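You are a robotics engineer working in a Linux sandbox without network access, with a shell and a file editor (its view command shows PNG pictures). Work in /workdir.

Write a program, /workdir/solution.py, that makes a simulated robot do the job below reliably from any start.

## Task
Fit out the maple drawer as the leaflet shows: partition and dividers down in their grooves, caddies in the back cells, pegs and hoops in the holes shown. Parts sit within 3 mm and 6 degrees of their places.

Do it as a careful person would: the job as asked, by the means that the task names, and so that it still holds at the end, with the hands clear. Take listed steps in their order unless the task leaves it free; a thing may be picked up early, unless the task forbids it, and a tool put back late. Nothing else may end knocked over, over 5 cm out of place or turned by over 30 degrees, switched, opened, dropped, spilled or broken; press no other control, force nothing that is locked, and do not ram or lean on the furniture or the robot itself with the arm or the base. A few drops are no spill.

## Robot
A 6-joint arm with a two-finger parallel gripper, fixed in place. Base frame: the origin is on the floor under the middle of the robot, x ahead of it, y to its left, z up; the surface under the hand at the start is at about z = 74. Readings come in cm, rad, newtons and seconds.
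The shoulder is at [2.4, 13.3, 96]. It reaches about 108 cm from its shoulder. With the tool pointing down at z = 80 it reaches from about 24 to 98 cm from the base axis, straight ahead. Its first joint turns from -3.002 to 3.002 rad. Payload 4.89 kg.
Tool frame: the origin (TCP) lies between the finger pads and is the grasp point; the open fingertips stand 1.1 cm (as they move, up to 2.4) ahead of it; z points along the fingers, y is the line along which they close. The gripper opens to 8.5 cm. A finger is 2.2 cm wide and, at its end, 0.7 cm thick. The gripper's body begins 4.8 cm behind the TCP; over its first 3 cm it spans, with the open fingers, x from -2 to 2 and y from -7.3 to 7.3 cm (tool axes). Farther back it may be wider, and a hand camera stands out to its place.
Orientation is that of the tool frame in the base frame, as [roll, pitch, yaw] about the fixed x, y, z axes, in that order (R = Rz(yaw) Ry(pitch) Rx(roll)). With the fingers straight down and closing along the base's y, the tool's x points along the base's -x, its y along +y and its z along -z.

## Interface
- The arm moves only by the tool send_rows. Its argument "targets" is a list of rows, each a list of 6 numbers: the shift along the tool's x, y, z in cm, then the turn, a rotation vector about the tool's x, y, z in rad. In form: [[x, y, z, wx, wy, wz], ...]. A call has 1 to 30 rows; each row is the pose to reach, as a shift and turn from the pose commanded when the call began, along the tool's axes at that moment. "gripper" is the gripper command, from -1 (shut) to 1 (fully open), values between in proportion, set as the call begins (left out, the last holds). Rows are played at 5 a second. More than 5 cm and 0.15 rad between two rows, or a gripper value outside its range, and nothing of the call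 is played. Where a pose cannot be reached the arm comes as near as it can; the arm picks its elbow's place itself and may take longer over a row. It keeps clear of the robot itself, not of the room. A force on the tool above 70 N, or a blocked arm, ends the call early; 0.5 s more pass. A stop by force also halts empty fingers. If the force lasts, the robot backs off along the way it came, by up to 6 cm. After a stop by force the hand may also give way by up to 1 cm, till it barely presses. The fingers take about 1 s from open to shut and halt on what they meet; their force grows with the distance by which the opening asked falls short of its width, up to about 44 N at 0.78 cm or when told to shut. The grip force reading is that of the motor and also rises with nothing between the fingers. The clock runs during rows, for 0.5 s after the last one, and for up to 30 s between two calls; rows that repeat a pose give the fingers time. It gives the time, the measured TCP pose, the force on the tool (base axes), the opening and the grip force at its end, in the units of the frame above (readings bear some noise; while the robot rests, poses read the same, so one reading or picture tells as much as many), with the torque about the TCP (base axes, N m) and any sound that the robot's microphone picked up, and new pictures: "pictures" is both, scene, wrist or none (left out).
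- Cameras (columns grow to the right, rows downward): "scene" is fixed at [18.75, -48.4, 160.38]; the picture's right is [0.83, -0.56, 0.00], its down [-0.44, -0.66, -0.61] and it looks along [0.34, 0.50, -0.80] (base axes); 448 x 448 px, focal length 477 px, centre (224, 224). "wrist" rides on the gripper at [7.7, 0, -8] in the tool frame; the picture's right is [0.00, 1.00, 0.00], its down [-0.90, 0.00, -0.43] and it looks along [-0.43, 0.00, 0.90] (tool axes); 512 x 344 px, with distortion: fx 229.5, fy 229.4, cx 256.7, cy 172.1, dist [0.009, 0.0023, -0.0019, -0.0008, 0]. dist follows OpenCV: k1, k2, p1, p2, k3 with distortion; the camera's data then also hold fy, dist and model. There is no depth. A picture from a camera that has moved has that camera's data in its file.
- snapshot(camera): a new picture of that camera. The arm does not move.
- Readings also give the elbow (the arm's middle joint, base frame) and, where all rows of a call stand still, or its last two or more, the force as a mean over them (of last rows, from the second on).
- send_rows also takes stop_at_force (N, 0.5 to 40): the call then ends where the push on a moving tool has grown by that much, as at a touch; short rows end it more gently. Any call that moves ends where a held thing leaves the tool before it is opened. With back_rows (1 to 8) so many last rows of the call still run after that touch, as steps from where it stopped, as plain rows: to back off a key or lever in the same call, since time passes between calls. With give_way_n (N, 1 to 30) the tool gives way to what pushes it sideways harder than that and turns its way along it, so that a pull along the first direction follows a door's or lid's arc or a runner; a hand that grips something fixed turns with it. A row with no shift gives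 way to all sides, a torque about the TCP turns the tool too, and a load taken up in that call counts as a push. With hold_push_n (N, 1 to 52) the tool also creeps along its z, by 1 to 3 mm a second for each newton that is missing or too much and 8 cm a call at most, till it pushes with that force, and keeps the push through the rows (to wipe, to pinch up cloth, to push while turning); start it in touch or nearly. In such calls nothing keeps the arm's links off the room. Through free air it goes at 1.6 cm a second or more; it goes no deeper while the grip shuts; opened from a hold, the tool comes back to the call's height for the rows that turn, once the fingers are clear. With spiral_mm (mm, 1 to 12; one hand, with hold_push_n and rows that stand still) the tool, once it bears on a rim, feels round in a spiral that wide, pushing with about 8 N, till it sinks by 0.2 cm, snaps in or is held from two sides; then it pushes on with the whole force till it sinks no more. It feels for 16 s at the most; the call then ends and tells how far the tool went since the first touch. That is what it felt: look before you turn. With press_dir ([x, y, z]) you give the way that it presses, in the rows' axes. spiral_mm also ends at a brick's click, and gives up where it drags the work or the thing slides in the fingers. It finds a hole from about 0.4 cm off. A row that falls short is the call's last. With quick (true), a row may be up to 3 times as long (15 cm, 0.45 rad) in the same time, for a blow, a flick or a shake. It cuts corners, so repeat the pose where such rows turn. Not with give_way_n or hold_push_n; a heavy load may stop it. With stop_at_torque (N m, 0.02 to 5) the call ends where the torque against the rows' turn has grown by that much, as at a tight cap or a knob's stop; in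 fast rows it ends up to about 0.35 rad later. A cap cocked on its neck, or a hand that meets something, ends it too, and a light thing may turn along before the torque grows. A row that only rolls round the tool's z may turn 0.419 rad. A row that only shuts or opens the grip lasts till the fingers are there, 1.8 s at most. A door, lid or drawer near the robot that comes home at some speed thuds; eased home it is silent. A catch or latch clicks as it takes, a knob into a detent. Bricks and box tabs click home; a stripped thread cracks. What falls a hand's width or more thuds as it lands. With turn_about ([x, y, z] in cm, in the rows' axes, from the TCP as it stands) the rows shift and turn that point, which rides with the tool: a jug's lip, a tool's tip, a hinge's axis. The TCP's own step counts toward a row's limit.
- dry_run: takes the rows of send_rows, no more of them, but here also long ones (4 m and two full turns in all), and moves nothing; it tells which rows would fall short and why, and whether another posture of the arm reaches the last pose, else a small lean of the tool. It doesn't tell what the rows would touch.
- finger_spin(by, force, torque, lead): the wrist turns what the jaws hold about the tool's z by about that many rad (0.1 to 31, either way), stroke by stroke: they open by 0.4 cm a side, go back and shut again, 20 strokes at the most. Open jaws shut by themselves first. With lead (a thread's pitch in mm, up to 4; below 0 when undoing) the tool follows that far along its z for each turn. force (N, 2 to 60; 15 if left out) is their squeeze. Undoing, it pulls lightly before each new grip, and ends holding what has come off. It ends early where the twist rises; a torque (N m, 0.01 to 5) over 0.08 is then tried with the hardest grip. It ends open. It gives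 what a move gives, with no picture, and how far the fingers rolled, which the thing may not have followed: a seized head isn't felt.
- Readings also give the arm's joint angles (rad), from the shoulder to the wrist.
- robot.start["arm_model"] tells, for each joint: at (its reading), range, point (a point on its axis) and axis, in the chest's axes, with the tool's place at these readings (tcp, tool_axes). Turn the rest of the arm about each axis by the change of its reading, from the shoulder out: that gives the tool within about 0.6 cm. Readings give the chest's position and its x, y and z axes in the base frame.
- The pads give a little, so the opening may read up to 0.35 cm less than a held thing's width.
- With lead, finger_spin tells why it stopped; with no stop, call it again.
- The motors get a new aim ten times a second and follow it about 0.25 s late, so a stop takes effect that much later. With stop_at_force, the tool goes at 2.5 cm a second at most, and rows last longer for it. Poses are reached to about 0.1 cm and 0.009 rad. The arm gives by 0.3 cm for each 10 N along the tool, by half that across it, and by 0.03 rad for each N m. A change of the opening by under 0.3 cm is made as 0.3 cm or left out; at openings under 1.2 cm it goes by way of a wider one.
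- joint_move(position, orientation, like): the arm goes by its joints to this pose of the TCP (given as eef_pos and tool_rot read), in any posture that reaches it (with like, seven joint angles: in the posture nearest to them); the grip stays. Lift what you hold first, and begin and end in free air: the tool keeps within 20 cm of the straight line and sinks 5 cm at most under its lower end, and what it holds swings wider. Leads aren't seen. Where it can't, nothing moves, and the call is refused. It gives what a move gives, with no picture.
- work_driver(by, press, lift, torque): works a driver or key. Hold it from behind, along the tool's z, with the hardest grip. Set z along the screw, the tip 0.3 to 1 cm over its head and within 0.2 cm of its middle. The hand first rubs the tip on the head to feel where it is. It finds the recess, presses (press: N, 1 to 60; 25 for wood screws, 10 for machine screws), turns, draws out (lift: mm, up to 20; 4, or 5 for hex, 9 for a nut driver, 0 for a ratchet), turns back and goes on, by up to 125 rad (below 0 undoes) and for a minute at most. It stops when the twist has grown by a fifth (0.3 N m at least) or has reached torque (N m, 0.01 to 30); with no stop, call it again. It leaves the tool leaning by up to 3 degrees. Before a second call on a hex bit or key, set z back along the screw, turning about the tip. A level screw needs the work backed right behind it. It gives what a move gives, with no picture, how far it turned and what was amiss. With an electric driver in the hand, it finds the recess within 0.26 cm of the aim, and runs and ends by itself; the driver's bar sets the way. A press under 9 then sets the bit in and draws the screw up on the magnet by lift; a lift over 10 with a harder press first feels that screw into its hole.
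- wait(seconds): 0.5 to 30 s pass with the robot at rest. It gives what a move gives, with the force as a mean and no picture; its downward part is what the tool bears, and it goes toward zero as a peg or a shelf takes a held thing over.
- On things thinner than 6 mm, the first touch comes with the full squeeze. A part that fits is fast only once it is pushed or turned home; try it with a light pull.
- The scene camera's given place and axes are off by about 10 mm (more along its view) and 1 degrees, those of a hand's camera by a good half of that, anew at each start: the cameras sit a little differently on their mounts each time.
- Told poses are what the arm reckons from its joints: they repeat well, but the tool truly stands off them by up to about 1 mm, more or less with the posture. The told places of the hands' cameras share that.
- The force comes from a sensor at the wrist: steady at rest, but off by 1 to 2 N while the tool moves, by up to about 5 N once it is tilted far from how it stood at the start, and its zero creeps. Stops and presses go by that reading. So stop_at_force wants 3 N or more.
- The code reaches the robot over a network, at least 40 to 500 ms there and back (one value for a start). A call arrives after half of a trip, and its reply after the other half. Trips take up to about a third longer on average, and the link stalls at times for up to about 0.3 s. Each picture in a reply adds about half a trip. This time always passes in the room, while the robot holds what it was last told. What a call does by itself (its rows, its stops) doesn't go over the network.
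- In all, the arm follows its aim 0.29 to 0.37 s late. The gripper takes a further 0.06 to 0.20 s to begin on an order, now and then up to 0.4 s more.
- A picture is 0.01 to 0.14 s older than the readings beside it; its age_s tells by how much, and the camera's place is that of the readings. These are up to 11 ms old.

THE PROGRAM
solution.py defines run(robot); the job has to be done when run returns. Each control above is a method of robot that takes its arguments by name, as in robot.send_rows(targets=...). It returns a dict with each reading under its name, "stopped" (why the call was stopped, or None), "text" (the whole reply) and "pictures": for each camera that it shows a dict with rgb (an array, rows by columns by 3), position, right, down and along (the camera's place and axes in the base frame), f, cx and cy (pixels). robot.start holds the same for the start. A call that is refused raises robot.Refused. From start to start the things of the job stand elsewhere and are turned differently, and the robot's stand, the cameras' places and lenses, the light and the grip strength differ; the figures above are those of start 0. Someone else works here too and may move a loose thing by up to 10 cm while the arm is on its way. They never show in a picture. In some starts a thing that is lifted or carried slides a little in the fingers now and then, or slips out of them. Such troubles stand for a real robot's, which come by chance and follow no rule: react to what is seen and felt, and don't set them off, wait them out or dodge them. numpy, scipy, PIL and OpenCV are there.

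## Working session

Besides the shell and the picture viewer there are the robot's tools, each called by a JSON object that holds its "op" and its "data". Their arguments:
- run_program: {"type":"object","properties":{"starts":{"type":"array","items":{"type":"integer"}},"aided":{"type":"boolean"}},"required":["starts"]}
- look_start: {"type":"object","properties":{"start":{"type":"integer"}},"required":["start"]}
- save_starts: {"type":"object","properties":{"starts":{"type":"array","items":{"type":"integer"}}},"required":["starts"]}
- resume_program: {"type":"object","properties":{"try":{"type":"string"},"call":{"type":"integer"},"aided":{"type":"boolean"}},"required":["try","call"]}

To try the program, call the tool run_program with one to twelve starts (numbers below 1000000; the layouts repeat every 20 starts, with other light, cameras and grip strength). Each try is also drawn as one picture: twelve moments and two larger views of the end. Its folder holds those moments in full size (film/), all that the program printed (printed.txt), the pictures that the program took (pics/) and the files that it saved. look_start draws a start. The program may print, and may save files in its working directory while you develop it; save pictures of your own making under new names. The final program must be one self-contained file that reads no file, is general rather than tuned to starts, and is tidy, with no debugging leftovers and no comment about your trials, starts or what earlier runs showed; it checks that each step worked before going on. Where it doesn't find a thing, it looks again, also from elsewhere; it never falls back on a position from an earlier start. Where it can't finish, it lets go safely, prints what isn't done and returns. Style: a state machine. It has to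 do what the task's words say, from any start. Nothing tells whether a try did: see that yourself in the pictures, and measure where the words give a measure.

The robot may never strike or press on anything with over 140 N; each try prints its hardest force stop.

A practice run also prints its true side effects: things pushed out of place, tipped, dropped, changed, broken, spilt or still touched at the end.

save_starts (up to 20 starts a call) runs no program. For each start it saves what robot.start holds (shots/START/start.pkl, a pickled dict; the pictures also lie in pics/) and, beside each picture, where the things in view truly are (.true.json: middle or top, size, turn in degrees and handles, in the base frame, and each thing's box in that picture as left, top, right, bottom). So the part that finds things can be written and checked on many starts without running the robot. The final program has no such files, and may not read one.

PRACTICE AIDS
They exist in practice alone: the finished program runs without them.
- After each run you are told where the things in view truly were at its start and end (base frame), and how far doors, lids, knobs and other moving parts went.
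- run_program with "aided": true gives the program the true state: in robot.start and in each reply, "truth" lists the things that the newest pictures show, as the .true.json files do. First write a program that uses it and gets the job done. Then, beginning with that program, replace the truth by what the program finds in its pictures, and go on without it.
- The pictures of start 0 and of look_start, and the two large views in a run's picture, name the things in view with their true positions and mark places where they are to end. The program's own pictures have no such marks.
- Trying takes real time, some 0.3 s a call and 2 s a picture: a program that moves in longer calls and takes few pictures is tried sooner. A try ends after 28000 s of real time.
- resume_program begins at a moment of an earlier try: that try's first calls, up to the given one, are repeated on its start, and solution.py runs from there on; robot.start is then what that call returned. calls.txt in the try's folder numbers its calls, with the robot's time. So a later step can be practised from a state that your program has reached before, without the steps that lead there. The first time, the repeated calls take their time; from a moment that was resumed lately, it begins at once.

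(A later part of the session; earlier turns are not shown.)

View /workdir/dev/t.png

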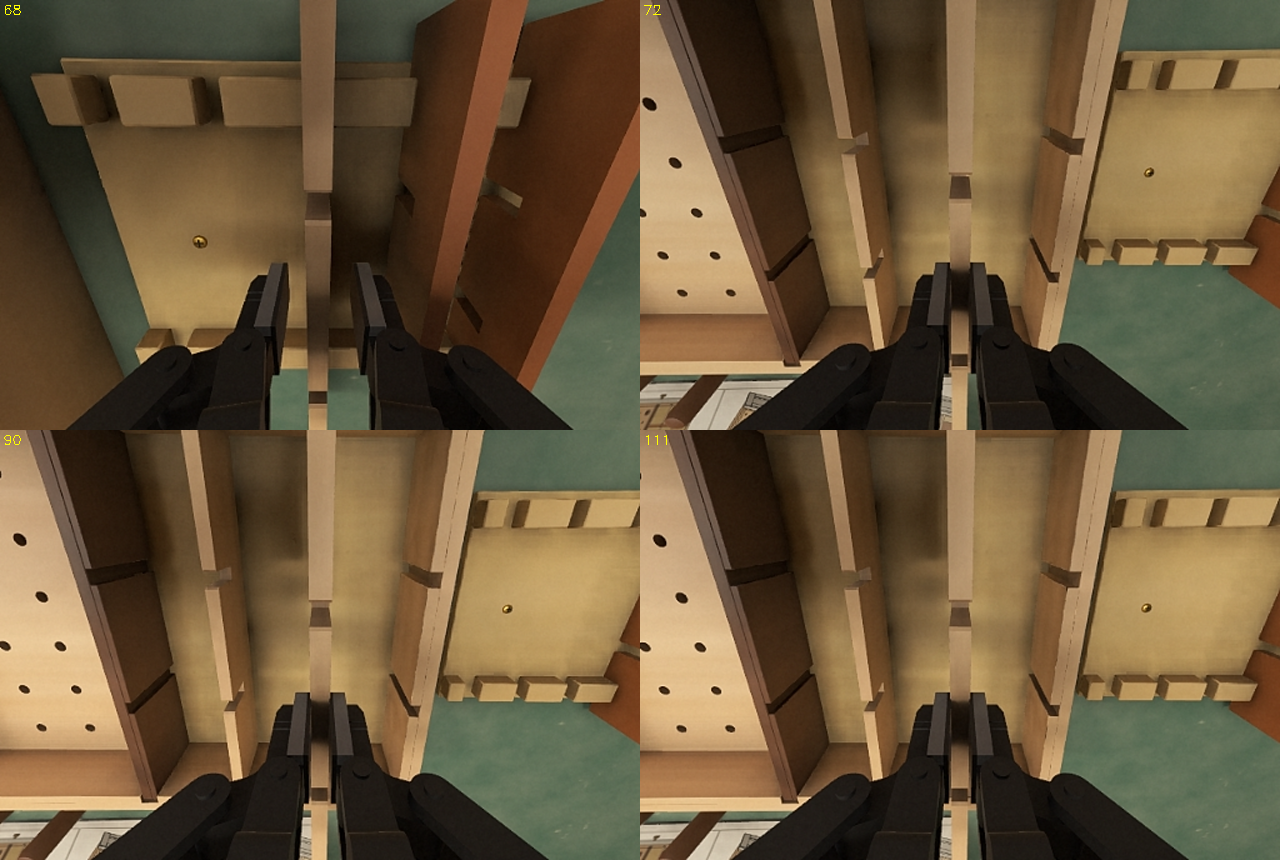

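```bash
cd /workdir; wc -l src/*.py; cat src/a_base.py src/b_arm.py
```

```text
  104 src/a_base.py
  198 src/b2_shapes.py
  124 src/b_arm.py
  117 src/c_camera.py
   74 src/d_fit.py
   72 src/e_drawer.py
  151 src/f_search.py
  263 src/g_world.py
  122 src/h_plan.py
  310 src/i_job.py
 1535 total
"""Fit out the maple drawer: partition, dividers, caddies, hoops and pegs.

Lengths are in cm, angles in rad, forces in N. The drawer's frame has its origin in the middle
of the hole grid on the pegboard's face, x from the front to the back and y toward the cells.
"""
import collections
import functools
import itertools

import cv2
import numpy as np
from scipy import ndimage
from scipy.optimize import least_squares
from scipy.spatial import Delaunay, cKDTree
from scipy.spatial.transform import Rotation

# ------------------------------------------------------------------------------ geometry

DOWN = np.diag([-1.0, 1.0, -1.0])
UP = np.array([0.0, 0.0, 1.0])


def turn(vector):
    return cv2.Rodrigues(np.array(vector, float))[0]


def turn_vector(matrix):
    return Rotation.from_matrix(matrix).as_rotvec()


def spin(yaw):
    return turn([0, 0, yaw])


def wrap(yaw):
    return (yaw + np.pi) % (2 * np.pi) - np.pi


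def norm(vector):
    return np.linalg.norm(vector, axis=-1)


def unit(vector):
    return vector / np.maximum(norm(vector), 1e-9)[..., None]


def cross(a, b):
    return np.array([a[1] * b[2] - a[2] * b[1], a[2] * b[0] - a[0] * b[2], a[0] * b[1] - a[1] * b[0]])


def angle(a, b):
    return np.arctan2(norm(cross(a, b)), a @ b)


class Frame:
    """A rigid pose. `a @ b` chains two poses and `a(points)` maps points out of the frame."""

    def __init__(self, p=(0, 0, 0), R=np.eye(3)):
        self.p, self.R = np.array(p, float), np.array(R, float)

    def __call__(self, points):
        return np.asarray(points, float) @ self.R.T + self.p

    def __matmul__(self, other):
        return Frame(self(other.p), self.R @ other.R)

    def inverse(self):
        return Frame(-self.p @ self.R, self.R.T)

    def local(self, points):
        return (np.asarray(points, float) - self.p) @ self.R

    def shifted(self, shift):
        return Frame(self.p + shift, self.R)

    def raised(self, rise):
        return self.shifted(rise * UP)

    def at_height(self, z):
        return self.raised(z - self.p[2])

    def backed(self, way):
        return self.shifted(-way * self.R[:, 2])

    def nudged(self, step):
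        """This pose after a shift and a turn (six numbers) along its own axes."""
        return self @ Frame(step[:3], turn(step[3:]))

    def step_to(self, other):
        return np.r_[self.local(other.p), turn_vector(self.R.T @ other.R)]

    @property
    def yaw(self):
        return np.arctan2(self.R[1, 0], self.R[0, 0])


def level(x, y, z, yaw=0.0):
    return Frame([x, y, z], spin(yaw))


def hand_axes(yaw=0.0, pitch=0.0, roll=0.0):
    """Tool axes; at zero the fingers point down, with the camera on the side of the robot."""
    return spin(yaw) @ turn([0, pitch, 0]) @ turn([roll, 0, 0]) @ DOWN


# ------------------------------------------------------------------------------ the arm

JAW_WIDTHS = [0.0, 0.84, 1.71, 3.04, 4.25, 6.45, 8.53]
JAW_ORDERS = [-1.0, -0.8, -0.6, -0.3, 0.0, 0.5, 1.0]
CAMERA_ON_TOOL = np.array([7.7, 0.0, -8.0])
WRIST_TO_TCP, WRIST_LINK, SIDE_OFFSET, ARM_SPAN = 24.2, 10.0, 13.4, 81.6
ROLL_LIMIT = 2.95


def tip_reach(width):
    """How far the fingertips stand ahead of the TCP at this opening."""
    return 2.4 - 1.3 * (width / 8.5) ** 2.2


def tool_pose(reply):
    return Frame(reply["eef_pos"], Rotation.from_euler("xyz", reply["tool_rot"]).as_matrix())


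class Arm:
    """Moves the tool through poses given in the base frame."""

    def __init__(self, robot):
        self.robot = robot
        self.shoulder = np.add(robot.start["chest position"], robot.start["arm_model"]["point"][0])
        self.read(robot.start)
        self.aim = self.pose

    def read(self, reply):
        self.reply = reply
        self.pose = tool_pose(reply)
        self.force = np.array(reply.get("mean force", reply["wrist_force"]), float)
        self.width = reply["width"]
        self.stopped = bool(reply["stopped"]) or any("out of reach" in key for key in reply)

    def links(self, pose):
        """The wrist's middle, and the directions of its short link and of its offset to the side."""
        wrist = pose.p - WRIST_TO_TCP * pose.R[:, 2]
        x, y, _ = wrist - self.shoulder
        heading = np.arctan2(y, x) - np.arcsin(SIDE_OFFSET / max(np.hypot(x, y), 14.0))
        side = np.array([-np.sin(heading), np.cos(heading), 0.0])
        return wrist, unit(cross(side, pose.R[:, 2])), side

    def wrist_points(self, pose):
        wrist, link, side = self.links(pose)
        return wrist + np.cumsum([0 * link, WRIST_LINK * link, -SIDE_OFFSET * side], 0)

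    def posture(self, pose):
        """The first joint's angle, the last joint's angle and the reach to spare at a pose."""
        wrist, link, side = self.links(pose)
        roll = np.arctan2(cross(link, pose.R[:, 0]) @ pose.R[:, 2], link @ pose.R[:, 0])
        span = norm(wrist + WRIST_LINK * link - SIDE_OFFSET * side - self.shoulder)
        return np.arctan2(-side[0], side[1]), roll, min(ARM_SPAN - span, span - 20.0)

    def reaches(self, pose, spare=0.7):
        _, roll, reach = self.posture(pose)
        return reach > spare and abs(roll) < ROLL_LIMIT

    def drawn_in(self, pose):
        """The pose, moved toward the shoulder as far as it takes to reach it."""
        inward = unit((self.shoulder - pose.p) * [1, 1, 0])
        poses = (pose.shifted(inward * way) for way in range(30))
        return next((other for other in poses if self.posture(other)[2] > 0.7), pose)

    def split(self, pose):
        """A pose as position, lean and a yaw counted the way the last joint can turn."""
        lean = unit(cross(-UP, pose.R[:, 2])) * angle(-UP, pose.R[:, 2])
        yaw = Frame(R=turn(-lean) @ pose.R @ DOWN).yaw
        heading, roll, _ = self.posture(pose)
        return np.r_[pose.p, lean, heading - roll + wrap(yaw - heading + roll)]

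    def between(self, start, end, stride, swing):
        a, b = self.split(start), self.split(end)
        count = max(norm(b[:3] - a[:3]) / stride, (norm(b[3:6] - a[3:6]) + abs(b[6] - a[6])) / swing)
        count = max(1, int(np.ceil(count)))
        steps = [a + (b - a) * (k + 1) / count for k in range(count)]
        return [Frame(s[:3], turn(s[3:6]) @ spin(s[6]) @ DOWN) for s in steps]

    def play(self, poses, **options):
        rows = [[float(value) for value in self.aim.step_to(pose)] for pose in poses]
        self.read(self.robot.send_rows(targets=rows, **options))
        if "on the row's line" in (self.reply["stopped"] or ""):
            way = unit(poses[-1].p - self.aim.p)
            self.aim = self.aim.shifted(way * ((self.pose.p - self.aim.p) @ way))
        else:
            self.aim = self.pose if self.stopped or "hold_push_n" in options else poses[-1]
        return not self.stopped

    def move(self, *waypoints, stride=4.5, swing=0.13, rest=1, width=None, **options):
        """Go through the waypoints on straight lines; False if the arm was stopped on the way."""
        poses, start = [], self.aim
        for waypoint in waypoints:
            poses += self.between(start, waypoint, stride, swing)
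            start = waypoint
        poses += [start] * rest
        if width is not None:
            options["gripper"] = float(np.interp(width, JAW_WIDTHS, JAW_ORDERS))
        while poses:
            count = 1
            while count < min(30, len(poses)) and norm(self.aim.step_to(poses[count])[3:]) < 2.0:
                count += 1
            batch, poses = poses[:count], poses[count:]
            if not self.play(batch, **options):
                return False
        return True

    def feel(self, pose, force=5.0):
        """Go slowly toward a pose; False if something was touched first."""
        return self.move(pose, stride=0.5, stop_at_force=force)

    def jaws(self, width):
        return self.move(rest=3, width=width)

    def settle(self, pose, tolerances):
        """Go to a pose till the tool's turn is right. The motors ignore tiny turns, so it swings in each time."""
        for sign in (1, -1, 1, -1):
            if not self.move(pose @ Frame(R=turn([0, 0.012 * sign, 0.02 * sign])), pose, stride=2.5, rest=2):
                return False
            if self.turned_as(pose, tolerances):
                break
        return True

    def turned_as(self, pose, tolerances):
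        return bool((np.abs(turn_vector(pose.R @ self.pose.R.T)) < tolerances).all())
```

```bash
cd /workdir; cat src/i_job.py
```

```text
# ------------------------------------------------------------------------------ the job

# Camera places, points to look at and yaws of the hand that cover the table within the arm's reach.
SURVEY = [((48, 15, 124), (60, 15), 0), ((36, -24, 114), (42, -22), -0.3), ((55, -6, 112), (58, -8), -1.5),
          ((58, -32, 112), (61, -38), -1.5), ((66, -28, 112), (83, -28), -0.3), ((68, 6, 114), (88, 2), 0),
          ((70, 30, 112), (68, 42), 1.4), ((46, 54, 112), (60, 44), 0.3)]
CLOSE_VIEWS = [((0, -8, 25), 1.4), ((-12, 0, 23), 0), ((0, -3, 25), -1.4)]


class Stuck(Exception):
    """The job cannot go on."""


class Job:
    """The state machine. Each state is a method that returns the next state, or None at the end."""

    def __init__(self, robot):
        self.robot, self.arm, self.world = robot, Arm(robot), World()
        self.planner = Planner(self.arm, self.world)
        self.tries = collections.Counter()
        self.slot = self.part = self.plan = self.hold = self.target = self.last_seen = None

    def run(self):
        state = self.survey
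        try:
            while state:
                self.robot.tag = state.__name__; log("%6.1f" % self.arm.reply["clock"], state.__name__, self.slot.name if self.slot else "", self.arm.pose.p, "w", self.arm.width)  #dev
                state = state()
        except (Stuck, self.robot.Refused) as trouble:
            self.give_up(trouble)

    # Helpers of the states.

    def count(self, what, most):
        """Count another try at something for the present slot."""
        key = what, SLOTS.index(self.slot) if self.slot else None
        self.tries[key] += 1
        if self.tries[key] > most:
            raise Stuck(f"could not {what}")
        return self.tries[key]

    def picture(self):
        reply = {**self.arm.reply, **self.robot.snapshot(camera="wrist")}
        set_truth(reply)  #dev
        return View(reply, self.world.lens)

    def holding(self):
        """Whether the part is still in the fingers; it is taken to move with them."""
        if self.hold and self.arm.width > 0.25:
            self.part.pose = self.arm.pose @ self.hold
        return bool(self.hold) and self.arm.width > 0.25

    def travel(self, end, width=None):
        first, second = self.planner.route(end, self.part if self.holding() else None)
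        return self.arm.move(first, first, second, end, rest=2, width=width)

    def look_from(self, eye, target, yaw):
        pose = self.planner.viewpoint(np.array(eye, float), np.array(target, float), yaw)
        if pose:
            self.travel(self.planner.route(pose, self.part if self.holding() else None)[1])
        return self.picture()

    def look_over_table(self, attempt=1):
        shift = np.array([-4, 5, 3]) * (attempt - 1)
        return [self.look_from(eye + shift, (*target, PEGBOARD_Z), yaw) for eye, target, yaw in SURVEY]

    def look_around(self, point, radius=13, height=29):
        heading = self.arm.posture(Frame(point, DOWN))[0]
        target = np.r_[point[:2], TABLE_Z + 3]
        yaws = heading + np.array([-1.9, 0, 1.9]) * (1 if self.arm.split(self.arm.aim)[6] < heading else -1)
        return [self.look_from(target + spin(yaw) @ [-radius, 0, height], target, yaw) for yaw in yaws]

    def let_go(self):
        self.hold = None
        self.arm.jaws(self.arm.width + 1.0)
        self.arm.move(self.arm.aim.backed(2), self.arm.aim.backed(HOVER + 1), stride=2.0, rest=2)

    def lose(self):
        """Forget the part, and note where to look for it."""
        log("   LOSE", self.arm.pose.p, self.arm.reply["stopped"], self.arm.reply.get("heard"))  #dev
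        self.last_seen, self.hold = self.part.middle, None
        self.world.parts.remove(self.part)
        return self.search

    def height(self):
        """How far the held part is above its goal."""
        return self.arm.pose.p[2] - self.target.p[2]

    def aim_at_slot(self):
        """Set the tool's target for the held part from what is known now; False if there is none."""
        self.hold = self.arm.pose.inverse() @ self.part.pose
        self.target = self.planner.place(self.part, self.hold, self.arm.width, self.world.goals(self.slot))[1]
        return bool(self.target)

    def measure(self):
        """Look at the held part and the drawer together; False if either is not as expected."""
        view = self.picture()
        return (self.holding() and self.world.track_held(self.part, view) and self.world.track_drawer([view])
                and self.aim_at_slot())

    def wiggle(self, radius):
        """Circle with a light push on the part, so that it drops over the edge that it has caught on."""
        middle, hold = self.arm.aim.at_height(self.arm.pose.p[2] - 0.2) @ self.hold, self.hold.inverse()
        twist = radius / 20 * (self.part.kind in (HOOPS, CADDIES))
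        poses = [Frame(middle.p + spin(phase) @ [radius, 0, 0], spin(twist * np.sin(2 * phase)) @ middle.R) @ hold
                 for phase in np.linspace(0, 2.5 * np.pi, 11)]
        self.arm.play([middle @ hold] + poses + [middle @ hold])

    # The states.

    def survey(self):
        """Look over the table, learn the camera from the pegboard, and find all things."""
        attempt = self.count("find the drawer", 3)
        views = self.look_over_table(attempt)
        guesses = [guess for view in views for guess in grid_guesses(view, 1)]
        if not guesses:
            return self.survey
        grid = max(guesses, key=lambda guess: len(guess[1].holes))[0].p
        views += [self.look_from(grid + offset, grid, yaw) for offset, yaw in CLOSE_VIEWS]
        self.world.lens.mount = np.zeros(6)
        self.world.drawer = calibrate(views, self.world.lens)
        if not self.world.drawer:
            return self.survey
        log("  mount", self.world.lens.mount, "drawer", self.world.drawer.p, self.world.drawer.yaw)  #dev
        self.world.table = table_outline(views)
        self.world.update(views[:len(SURVEY) + 1])
        return self.choose

    def choose(self):
        """Choose a part and a grip for the leaflet's next step."""
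        slots = self.world.empty_slots()
        if not slots:
            return self.inspect
        self.slot = slots[0]
        parts = [part for part in self.world.parts if part.kind is self.slot.kind and not part.slot]
        parts.sort(key=lambda part: (not part.askew, norm(part.middle - self.world.drawer(self.slot.pose.p))))
        self.plan = next(filter(None, (self.planner.pick(part, self.world.goals(self.slot)) for part in parts)), None)
        if not self.plan:
            self.last_seen = parts[0].middle if parts else self.last_seen
            return self.search
        self.part = self.plan.part
        return self.approach

    def search(self):
        """Look again for what is missing: first where it was last seen, then everywhere."""
        attempt = self.count(f"find a {self.slot.name} that can be taken", 9)
        if self.last_seen is None or attempt % 3 == 0:
            self.world.update(self.look_over_table(1 + attempt // 3 % 2))
        else:
            radius, height = (13, 29) if attempt % 3 == 1 else (9, 22)
            self.world.update(self.look_around(self.last_seen, radius, height), self.last_seen)
        return self.choose

    def approach(self):
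        """Hover over the part and see where it is now."""
        self.count(f"get at the {self.slot.name}", 12)
        log("   plan cost %.2f" % self.plan.cost, "grip", self.plan.grip.tool.p, "lean %.2f" % angle(self.plan.pick.R[:, 2], -UP), "open", self.plan.opening, "roll %.2f" % self.arm.posture(self.plan.pick)[1])  #dev
        self.travel(self.plan.pick.backed(HOVER), self.plan.opening)
        if not self.world.track(self.part, [self.picture()]):
            return self.lose()
        before, self.plan = self.plan, self.planner.pick(self.part, self.world.goals(self.slot))
        if not self.plan:
            return self.choose
        change = before.pick.step_to(self.plan.pick)
        return self.grasp if norm(change[:3]) < 1.5 and norm(change[3:]) < 0.3 else self.approach

    def grasp(self):
        """Put the fingers round the part, check that it is between them, and close them."""
        arm, part, pick = self.arm, self.part, self.plan.pick
        arm.move(pick.backed(4.0), pick.backed(3.0), stride=2.0, rest=0, width=self.plan.opening)
        arm.feel(pick)
        log("   at pick", arm.pose.step_to(pick) * [1, 1, 1, 1e3, 1e3, 1e3], (arm.reply["stopped"] or "")[:60])  #dev
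        seen = self.world.track(part, [self.picture()])
        turns = part.kind.turns if part.kind is PEGS else [Frame()]
        step = min((arm.pose.step_to(part.pose @ way @ self.plan.grip.tool) for way in turns), key=norm)
        if not seen or (np.abs(step[:3]) > [0.6, 0.4, 0.5]).any():
            arm.move(arm.aim.backed(HOVER), stride=2.0)
            return self.choose if seen else self.lose()
        arm.jaws(0)
        log("   closed", arm.width, "step", step)  #dev
        if abs(arm.width - self.plan.grip.width) > 0.35:
            arm.jaws(self.plan.opening)
            arm.move(arm.aim.backed(HOVER), stride=2.0)
            return self.lose()
        self.hold = Frame().nudged(step * [1, 0, 1, 0, 1, 0]) @ self.plan.grip.tool.inverse()
        part.views = []
        return self.carry

    def carry(self):
        """Lift the part and take it to above its place."""
        self.count(f"carry the {self.slot.name}", 10)
        if self.holding() and self.aim_at_slot():
            if norm(self.target.p - self.arm.pose.p) < 0.5 and norm(self.target.step_to(self.arm.pose)[3:]) < 0.1:
                return self.centre
            self.arm.move(self.arm.aim.raised(2.0), stride=1.2, rest=0)
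        if self.holding() and self.target:
            self.travel(self.planner.route(self.target.raised(self.part.kind.entry + 1.5), self.part)[1])
        if not self.holding():
            return self.lose()
        if not self.target:
            raise Stuck(f"could not bring the {self.slot.name} to its place")
        return self.carry if self.arm.stopped else self.align

    def align(self):
        """Bring the part just above its place, by what the camera shows of both."""
        self.count(f"line up the {self.slot.name}", 12)
        tolerances = [0.005, 0.005, 0.003 if self.part.kind in BOARDS else 0.006 if self.part.kind is HOOPS else 0.02]
        for attempt in range(4):
            if not self.measure():
                return self.reorient if self.holding() else self.lose()
            hover = self.target.raised(self.part.kind.entry + 0.8)
            log("   off", hover.p - self.arm.pose.p, turn_vector(hover.R @ self.arm.pose.R.T) * 1e3)  #dev
            if attempt and norm(hover.p - self.arm.pose.p) < 0.3 and (attempt > 1 or self.arm.turned_as(hover, tolerances)):
                break
            if self.height() > self.part.kind.entry + 3:
                self.arm.move(hover.at_height(self.arm.aim.p[2]), hover.raised(1.0), stride=2.0, rest=0)
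            if not self.holding() or not self.arm.settle(hover, tolerances):
                return self.carry
        return self.insert

    def reorient(self):
        """Look for the drawer from higher up, with the part in the hand."""
        self.count(f"see the {self.slot.name} and the drawer together", 3)
        views = self.look_around(self.world.drawer([0, 6, 0]), 12, 36)
        if self.holding() and not self.world.track_drawer(views):
            self.world.find_drawer(views)
        return self.carry

    def insert(self):
        """Lower the part by feel, and search in small circles where it catches."""
        arm, kind = self.arm, self.part.kind
        self.target = Frame(self.target.p, arm.aim.R)
        arm.move(self.target.raised(kind.entry + 0.5), rest=0)
        caught, last = 0, np.inf
        while self.holding():
            arm.feel(arm.aim.at_height(self.target.p[2] - 0.5), 5 + 2 * caught)
            log("   down %.2f" % self.height(), (arm.pose.p - self.target.p)[:2], arm.force, arm.reply["wrist_torque"], (arm.reply["stopped"] or "")[:50])  #dev
            if self.holding() and self.height() < 0.2:
                return self.centre
            caught, last = (caught + 1 if self.height() > last - 0.3 else 0), self.height()
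            if caught > 2 or not self.holding():
                break
            if kind is PEGS or kind is HOOPS and caught == 1:
                arm.play([arm.aim] * 10, hold_push_n=10, spiral_mm=3 + caught, press_dir=list(-arm.aim.R[2]))
            else:
                self.wiggle((0.14, 0.22, 0.32)[caught])
            log("   searched %.2f" % self.height(), (arm.pose.p - self.target.p)[:2], arm.force, arm.reply["wrist_torque"], (arm.reply["stopped"] or "")[:70])  #dev
        if self.holding():
            self.count(f"get the {self.slot.name} down into its place", 5)
            arm.move(arm.aim.at_height(self.target.p[2] + kind.entry + 1.5), stride=1.0, rest=2)
        return self.align if self.holding() else self.lose()

    def centre(self):
        """Slide a board in its grooves till its notches are where the cross dividers will come down."""
        if self.part.kind in (PARTITIONS, LONGS):
            for _ in range(4):
                if not self.measure():
                    break
                shift = self.world.misfit(self.part.pose, self.slot)[0]
                log("   centre", shift)  #dev
                if abs(shift[0]) < 0.05:
                    break
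                aim = self.arm.pose.shifted(-shift[0] * self.world.drawer.R[:, 0])
                aim = Frame(aim.p, self.arm.aim.R)
                self.arm.move(aim.raised(0.5), aim, stride=0.5, rest=2)
        return self.release if self.holding() else self.lose()

    def release(self):
        """Let go, back off, and check that the part sits in its place."""
        self.let_go()
        view, part = self.picture(), self.part
        self.world.track_drawer([view])
        part.pose = min(self.world.goals(self.slot), key=lambda goal: norm(goal.step_to(part.pose)))
        if not self.world.track(part, [view]):
            return self.lose()
        log("   placed", *self.world.misfit(part.pose, self.slot))  #dev
        if self.world.seated(part.pose, self.slot):
            part.slot = self.slot
        return self.choose

    def inspect(self):
        """Look at the finished drawer from three sides, and go back to whatever is out of place."""
        self.count("get all parts to stay in their places", 3)
        middle = self.world.drawer([0, 9, 0])
        self.world.update(self.look_around(middle, 12, 31), middle)
        for part in self.world.parts:
            if part.slot:  #dev
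                log("   final", nm(part), *self.world.misfit(part.pose, part.slot))  #dev
            if part.slot and not self.world.seated(part.pose, part.slot):
                part.slot = None
        if self.world.empty_slots():
            return self.choose
        print("All parts sit in their places.")
        return None

    def give_up(self, trouble):
        """Put down what the hand holds, draw back, and tell what is left to do."""
        log("GIVE UP", trouble)  #dev
        if self.holding():
            self.arm.feel(self.arm.aim.at_height(TABLE_Z + 2.5))
            self.let_go()
        self.arm.move(self.arm.drawn_in(self.arm.aim.at_height(max(self.arm.aim.p[2], TABLE_Z + 22))))
        left = collections.Counter(slot.name for slot in self.world.empty_slots())
        print(f"Stopped: {trouble}. Not in place:", ", ".join(f"{count} x {name}" for name, count in left.items()))


def run(robot):
    Job(robot).run()
```

```bash
cd /workdir; cat src/g_world.py
```

```text
# ------------------------------------------------------------------------------ the parts and their places

Grip = collections.namedtuple("Grip", "tool width cost")
Slot = collections.namedtuple("Slot", "kind pose name")
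X, Y, Z = np.eye(3)
BOTH_WAYS = [Frame(), level(0, 0, 0, np.pi)]


def grips(point, closing, width, depths, swings, shifts=(0.0,), approach=-Z, cost=0.0):
    """Tool poses in a part's frame: the fingertips pass the point by a depth, swung about the closing line."""
    found = []
    for depth, swing, shift, side in itertools.product(depths, mirrored(*swings) + [0], shifts, (1, -1)):
        y, z = side * closing, turn(swing * closing) @ approach
        x = cross(y, z)
        place = point + shift * cross(y, approach) + (depth - tip_reach(width)) * z
        found.append(Grip(Frame(place, np.c_[x, y, z]), width,
                          cost + abs(swing) + 1.5 * (depths[0] - depth) + 0.3 * abs(shift - shifts[0])))
    return found


def board_grips(thickness, shift):
    return grips([0, 0, -1.0], Y, thickness, (1.4, 0.5), (0.35, 0.7), (shift, -2.2, 2.2, -6.8, 6.8))


class Kind:
    """A sort of thing: its looks, how it rests (axes, rise over the table), is held and goes into its place."""

    def __init__(self, shape, colour, rise=0.0, holds=(), turns=BOTH_WAYS, entry=6.1):
        self.shape, self.colour, self.turns, self.entry = shape, colour, turns, entry
        self.stances = [(np.eye(3), rise)] + [(QUARTER_TURNS[3], 0.06)] * (shape is PEG)
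        self.grips = sorted(holds, key=lambda grip: grip.cost)

    def squared(self, pose):
        """A round thing that leans is taken to be turned about its own z so that its y is level."""
        if self.shape is not PEG or abs(pose.R[2, 2]) > 0.99:
            return pose
        return pose @ level(0, 0, 0, np.arctan2(-pose.R[2, 1], -pose.R[2, 0]))

    def rested(self, pose):
        """The nearest pose in which the thing rests."""
        pose = self.squared(pose)
        axes, rise = max(self.stances, key=lambda stance: stance[0][2] @ pose.R[2])
        x, y, _ = pose(self.shape.middle)
        lowest = ((self.shape.skin - self.shape.middle) @ axes[2]).min()
        return level(x, y, TABLE_Z + rise - lowest, Frame(R=pose.R @ axes.T).yaw) @ Frame(-axes @ self.shape.middle, axes)


PARTITIONS = Kind(PARTITION, ((0.17, -0.1, -1.2), (0.07, 0.12, 0.4)), 0.8, board_grips(1.2, 0), [Frame()])
LONGS = Kind(LONG_DIVIDER, ((0.1, -0.1, -0.55), (0.08, 0.09, 0.42)), 0.8, board_grips(0.8, 0))
CROSSES = Kind(CROSS_DIVIDER, ((0.34, -0.26, -0.92), (0.07, 0.11, 0.35)), 0.8, board_grips(0.8, 1.3))
CADDIES = Kind(CADDY, ((-0.14, 0.17, -1.15), (0.06, 0.06, 0.5)), 0.0,
               grips([0, 0, -0.9], Y, 1.2, (1.1, 0.5), (0.3, 0.6, 0.85))
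               + grips([0, 0, -0.9], X, 3.4, (0.9, 0.5), (0.3, 0.6, 0.85), cost=2.0))
HOOPS = Kind(HOOP, ((-0.09, 0.16, -0.85), (0.05, 0.06, 0.3)), 0.6,
             [grip for roll in (0, -0.3, 0.3, -0.6, 0.6, -0.9, 0.9)
              for grip in grips([0, 0, 0], turn(roll * X) @ Y, 1.43, (1.35, 0.6), (0.3, 0.6),
                                approach=turn(roll * X) @ -Z, cost=abs(roll))]
             + [grip for side in (-1, 1)
                for grip in grips([6.45 * side, 0, -2.6], X, 0.6, (0.7, 0.3, 0.1), (0.4, 0.7, 0.95, 1.15), cost=3.0)],
             entry=0.9)
PEGS = Kind(PEG, ((0.17, -0.09, -1.03), (0.08, 0.1, 0.33)), 0.0,
            grips([0, 0, -1.3], Y, 1.97, (0.8,), (0.25, 0.5))
            + grips([0, 0, -2.0], Y, 1.97, (0.6, 0.35, 0.15), (0.5, 0.8, 0.95, 1.1, 1.25), cost=0.5),
            [level(0, 0, 0, yaw) for yaw in np.arange(24) * np.pi / 12], entry=0.9)
FIXTURES = [Kind(LEAFLET, ((-0.06, 0.14, 0), (0.06, 0.07, 0.25))),
            Kind(HOOP_BOARD, ((-0.04, -0.08, -0.05), (0.035, 0.045, 0.2)))]
BOARDS = [PARTITIONS, LONGS, CROSSES]

# The leaflet's steps in their order, in the drawer's frame.
SLOTS = ([Slot(PARTITIONS, level(0, 9.645, 5.0), "partition")]
         + [Slot(LONGS, level(0, y, 4.6), "long divider") for y in (16.5, 22.905)]
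         + [Slot(CROSSES, level(x, 19.73, 4.6, np.pi / 2), "cross divider") for x in (4.4, -4.4)]
         + [Slot(CADDIES, level(8.65, y, 6.4, np.pi / 2), "caddy") for y in (13.17, 19.7, 26.17)]
         + [Slot(HOOPS, level(x, 0, 7.25, np.pi / 2), "hoop") for x in (10, 6, 2)]
         + [Slot(PEGS, level(x, y, 6.6), "peg") for x in (-2, -10) for y in (6.45, -2.15)])
STOCK = collections.Counter(FIXTURES + [slot.kind for slot in SLOTS])


class Part:
    """A thing that has been found. One that lies askew keeps its pictures, as one alone does not place it."""

    def __init__(self, kind, pose, views=()):
        self.kind, self.shape, self.pose, self.views, self.slot = kind, kind.shape, pose, list(views), None

    @property
    def askew(self):
        return bool(self.views)

    @property
    def middle(self):
        return self.pose(self.shape.middle)


# ------------------------------------------------------------------------------ what is known of the table

SEEN = 0.48
RESTING = np.array([0.5, 0.5, 0.03, 0.003, 0.003, 0.1])
ASKEW = np.array([0.5, 0.5, 0.5, 0.1, 0.1, 0.1])


def along(axes, spread):
    """A spread of shifts and turns, given along other axes."""
    return np.sqrt(np.reshape(spread, (2, 3)) ** 2 @ axes ** 2).ravel()


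def solid_of(things):
    return sum((shape.solid.placed(pose) for shape, pose in things), Solid())


class World:
    def __init__(self):
        self.lens, self.drawer, self.table, self.rack, self.parts = Lens(), None, None, None, []

    def things(self, without=None):
        things = [(DRAWER, self.drawer), (RACK, self.rack)]
        things += [(part.shape, part.pose) for part in self.parts if part is not without]
        return [(shape, pose) for shape, pose in things if pose]

    def screen(self, without=None):
        return solid_of(self.things(without))

    def missing(self, kind):
        return STOCK[kind] - sum(part.kind is kind for part in self.parts)

    def empty_slots(self):
        return [slot for slot in SLOTS if all(part.slot is not slot for part in self.parts)]

    def goals(self, slot):
        return [self.drawer @ slot.pose @ way for way in slot.kind.turns]

    def misfit(self, pose, slot):
        """How a pose lies off a slot: the shift along the slot's axes, and the angle."""
        goal = min(self.goals(slot), key=lambda goal: norm(goal.step_to(pose)[3:]))
        off = angle(pose.R[:, 2], UP) if slot.kind is PEGS else norm(goal.step_to(pose)[3:])
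        return (self.drawer @ slot.pose).local(pose.p), off

    def seated(self, pose, slot):
        shift, off = self.misfit(pose, slot)
        return norm(shift) < 0.35 and off < 0.08

    def track_drawer(self, views):
        """Follow the drawer, and the parts in it; False if it is not where it was."""
        screen = solid_of(self.things()[1:])
        pose = fit_edges(views, DRAWER, self.drawer, [0.5, 0.5, 0, 0, 0, 0.03], (6, 3, 2), screen)
        matches = [match_holes(view, pose, 0.25) for view in views]
        log("   drawer edges", self.drawer.step_to(pose)[[0, 1, 5]] * [1, 1, 1000], "sup %.2f" % edge_support(views, DRAWER, pose, screen), [len(m.holes) for m in matches])  #dev
        if edge_support(views, DRAWER, pose, screen) < 0.4:
            return False
        if sum(len(match.holes) for match in matches) >= 5:
            log("   holes-edges", pose.step_to(fit_holes(matches, pose))[[0, 1, 5]] * [1, 1, 1000])  #dev
            pose = fit_holes(matches, pose)
        self.move_drawer(pose)
        return True

    def move_drawer(self, pose):
        for part in self.parts:
            if part.slot:
                part.pose = pose @ self.drawer.inverse() @ part.pose
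        self.drawer = pose

    def find_drawer(self, views):
        pose = best_drawer(views, [pose for view in views for pose, _ in grid_guesses(view)])
        if pose:
            self.move_drawer(pose)
        return bool(pose) and self.track_drawer(views)

    def track(self, part, views):
        """Follow a part in new pictures; False if they do not show it where it was."""
        screen = self.screen(part)
        spread = ASKEW if part.askew else along(part.pose.R, RESTING)
        pose = fit_edges(part.views + views, part.shape, part.pose, spread, (7, 4, 2), screen)
        support = edge_support(views, part.shape, pose, screen)
        log("   track", nm(part), "sup %.2f n %d" % (support, len(edge_hits(views, part.shape, pose, screen))), "step", pose.p - part.pose.p, "%.3f" % norm(part.pose.step_to(pose)[3:]), "err", terr(part, pose))  #dev
        if support > SEEN:
            part.pose = part.kind.squared(pose)
            if part.askew:
                part.views = (part.views + views)[-5:]
                self.brought_to_rest(part)
        return support > SEEN

    def in_sight(self, part, views):
        return len(edge_hits(views, part.shape, part.pose, self.screen(part))) > 60

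    def update(self, views, around=None):
        """Check all that the pictures should show, and look for what is missing, around a point if given."""
        if not self.track_drawer(views):
            self.find_drawer(views)
        self.parts = [part for part in self.parts if not self.in_sight(part, views) or self.track(part, views)]
        low, high = (self.table.min_bound, self.table.max_bound) if around is None else (around[:2] - 18, around[:2] + 18)
        cloud = RANDOM.uniform((*low, TABLE_Z + 0.3), (*high, TABLE_Z + 10), (100000, 3))
        cloud = cloud[(self.table.find_simplex(cloud[:, :2]) >= 0) | (around is not None)]
        for askew, kind in itertools.product((False, False, True), STOCK):
            if self.missing(kind) and not (askew and kind in FIXTURES):
                self.find(kind, views, cloud[(norm(cloud[:, :2]) < 112) | (kind in FIXTURES)], askew)
            boards = [part for part in self.parts if part.kind in BOARDS and not part.slot]
            if not self.rack and len(boards) == 5:
                self.rack = level(*np.mean([part.middle[:2] for part in boards], 0), TABLE_Z, boards[0].pose.yaw)

    def find(self, kind, views, cloud, askew):
        """Add the missing things of a kind that the pictures show, the plainest first."""
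        search = Search([Clues(view, self.things()) for view in views], kind, askew)
        found = list(filter(None, (self.polished(search, views, pose) for pose in search.candidates(cloud))))
        while found and self.missing(kind):
            screen = self.screen()
            found = [part for part in found if np.mean(screen.distance(part.pose(kind.shape.probes[0])) < 0) < 0.15]
            merits = np.reshape([(edge_support(views, kind.shape, part.pose, screen), search.colour_share(part.pose))
                                 for part in found], (-1, 2))
            log("  find", nm(Part(kind, None)), askew, *["%.2f,%.2f/%.1f" % (*m, norm(terr(p, p.pose))) + "*" * int(p.askew) for m, p in sorted(zip(merits, found), key=lambda e: -e[0] @ [1, .4])[:4]])  #dev
            merits = merits @ [1, 0.4] * (merits > [SEEN, 0.05]).all(1)
            if not merits.any():
                return
            part = found.pop(merits.argmax())
            slots = [slot for slot in self.empty_slots() if slot.kind is kind and self.seated(part.pose, slot)]
            if slots:
                part.slot, part.views = slots[0], []
            self.parts.append(part)

    def polished(self, search, views, pose):
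        """A guess as a part, fitted to the edges and turned the right way round."""
        kind, shape, screen = search.kind, search.shape, self.screen()

        def fitted(start, spread):
            return fit_edges(views, shape, start, spread, (3, 2), screen)

        def evidence(other):
            return (edge_hits(views, shape, other, screen) - 0.4).sum() + 2 * other.R[2, 2]

        pose = fitted(pose, ASKEW if search.fallen else along(pose.R, RESTING))
        if edge_support(views, shape, pose, screen) < 0.75 * SEEN:
            return None
        loose = fitted(max([pose @ shape.turned(axes) for axes in HALF_TURNS], key=evidence), ASKEW)
        return self.brought_to_rest(Part(kind, kind.squared(loose), views))

    def brought_to_rest(self, part):
        """Take a part that seems askew to rest as usual, if its pictures bear that out nearly as well."""
        screen, pose = self.screen(part), part.kind.rested(part.pose)
        pose = fit_edges(part.views, part.shape, pose, along(pose.R, RESTING), (3, 2), screen)
        loose, resting = (edge_support(part.views, part.shape, other, screen) for other in (part.pose, pose))
        if resting > loose - 0.1:
            part.pose, part.views = pose, []
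        return part

    def track_held(self, part, view):
        """Follow a part in the fingers, where it may have slid; False if the picture does not show it."""
        hold, screen = view.tool.inverse() @ part.pose, self.screen(part)

        def fitted(start, spread, reaches):
            pose = fit_edges([view], part.shape, start, along(hold.R, spread), reaches, screen)
            return edge_support([view], part.shape, pose, screen), pose

        slid = [0.4, 0.15, 0.4, 0.01, 0.08, 0.02]
        support, pose = fitted(part.pose, [0.08, 0.15, 0.02, 0.004, 0.003, 0.02], (4, 2, 2))
        steps = RANDOM.normal(size=(1 if support > SEEN else 30, 6)) * [0.8, 0, 0.8, 0, 0.25, 0] * (support <= SEEN)
        better, other = max((fitted(view.tool.nudged(step) @ hold, slid, (9, 5, 3, 2)) for step in steps),
                            key=lambda entry: entry[0])
        log("   held", nm(part), "sup %.2f/%.2f" % (support, better), "step", *[(view.tool.inverse() @ p @ hold.inverse()).step_to(Frame()) * [-1, -1, -1, -1000, -1000, -1000] for p in (pose, other)], "err", terr(part, pose))  #dev
        if better > support + 0.08:
            support, pose = better, other
        if support > 0.85 * SEEN:
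            part.pose = pose
        return support > 0.85 * SEEN
```

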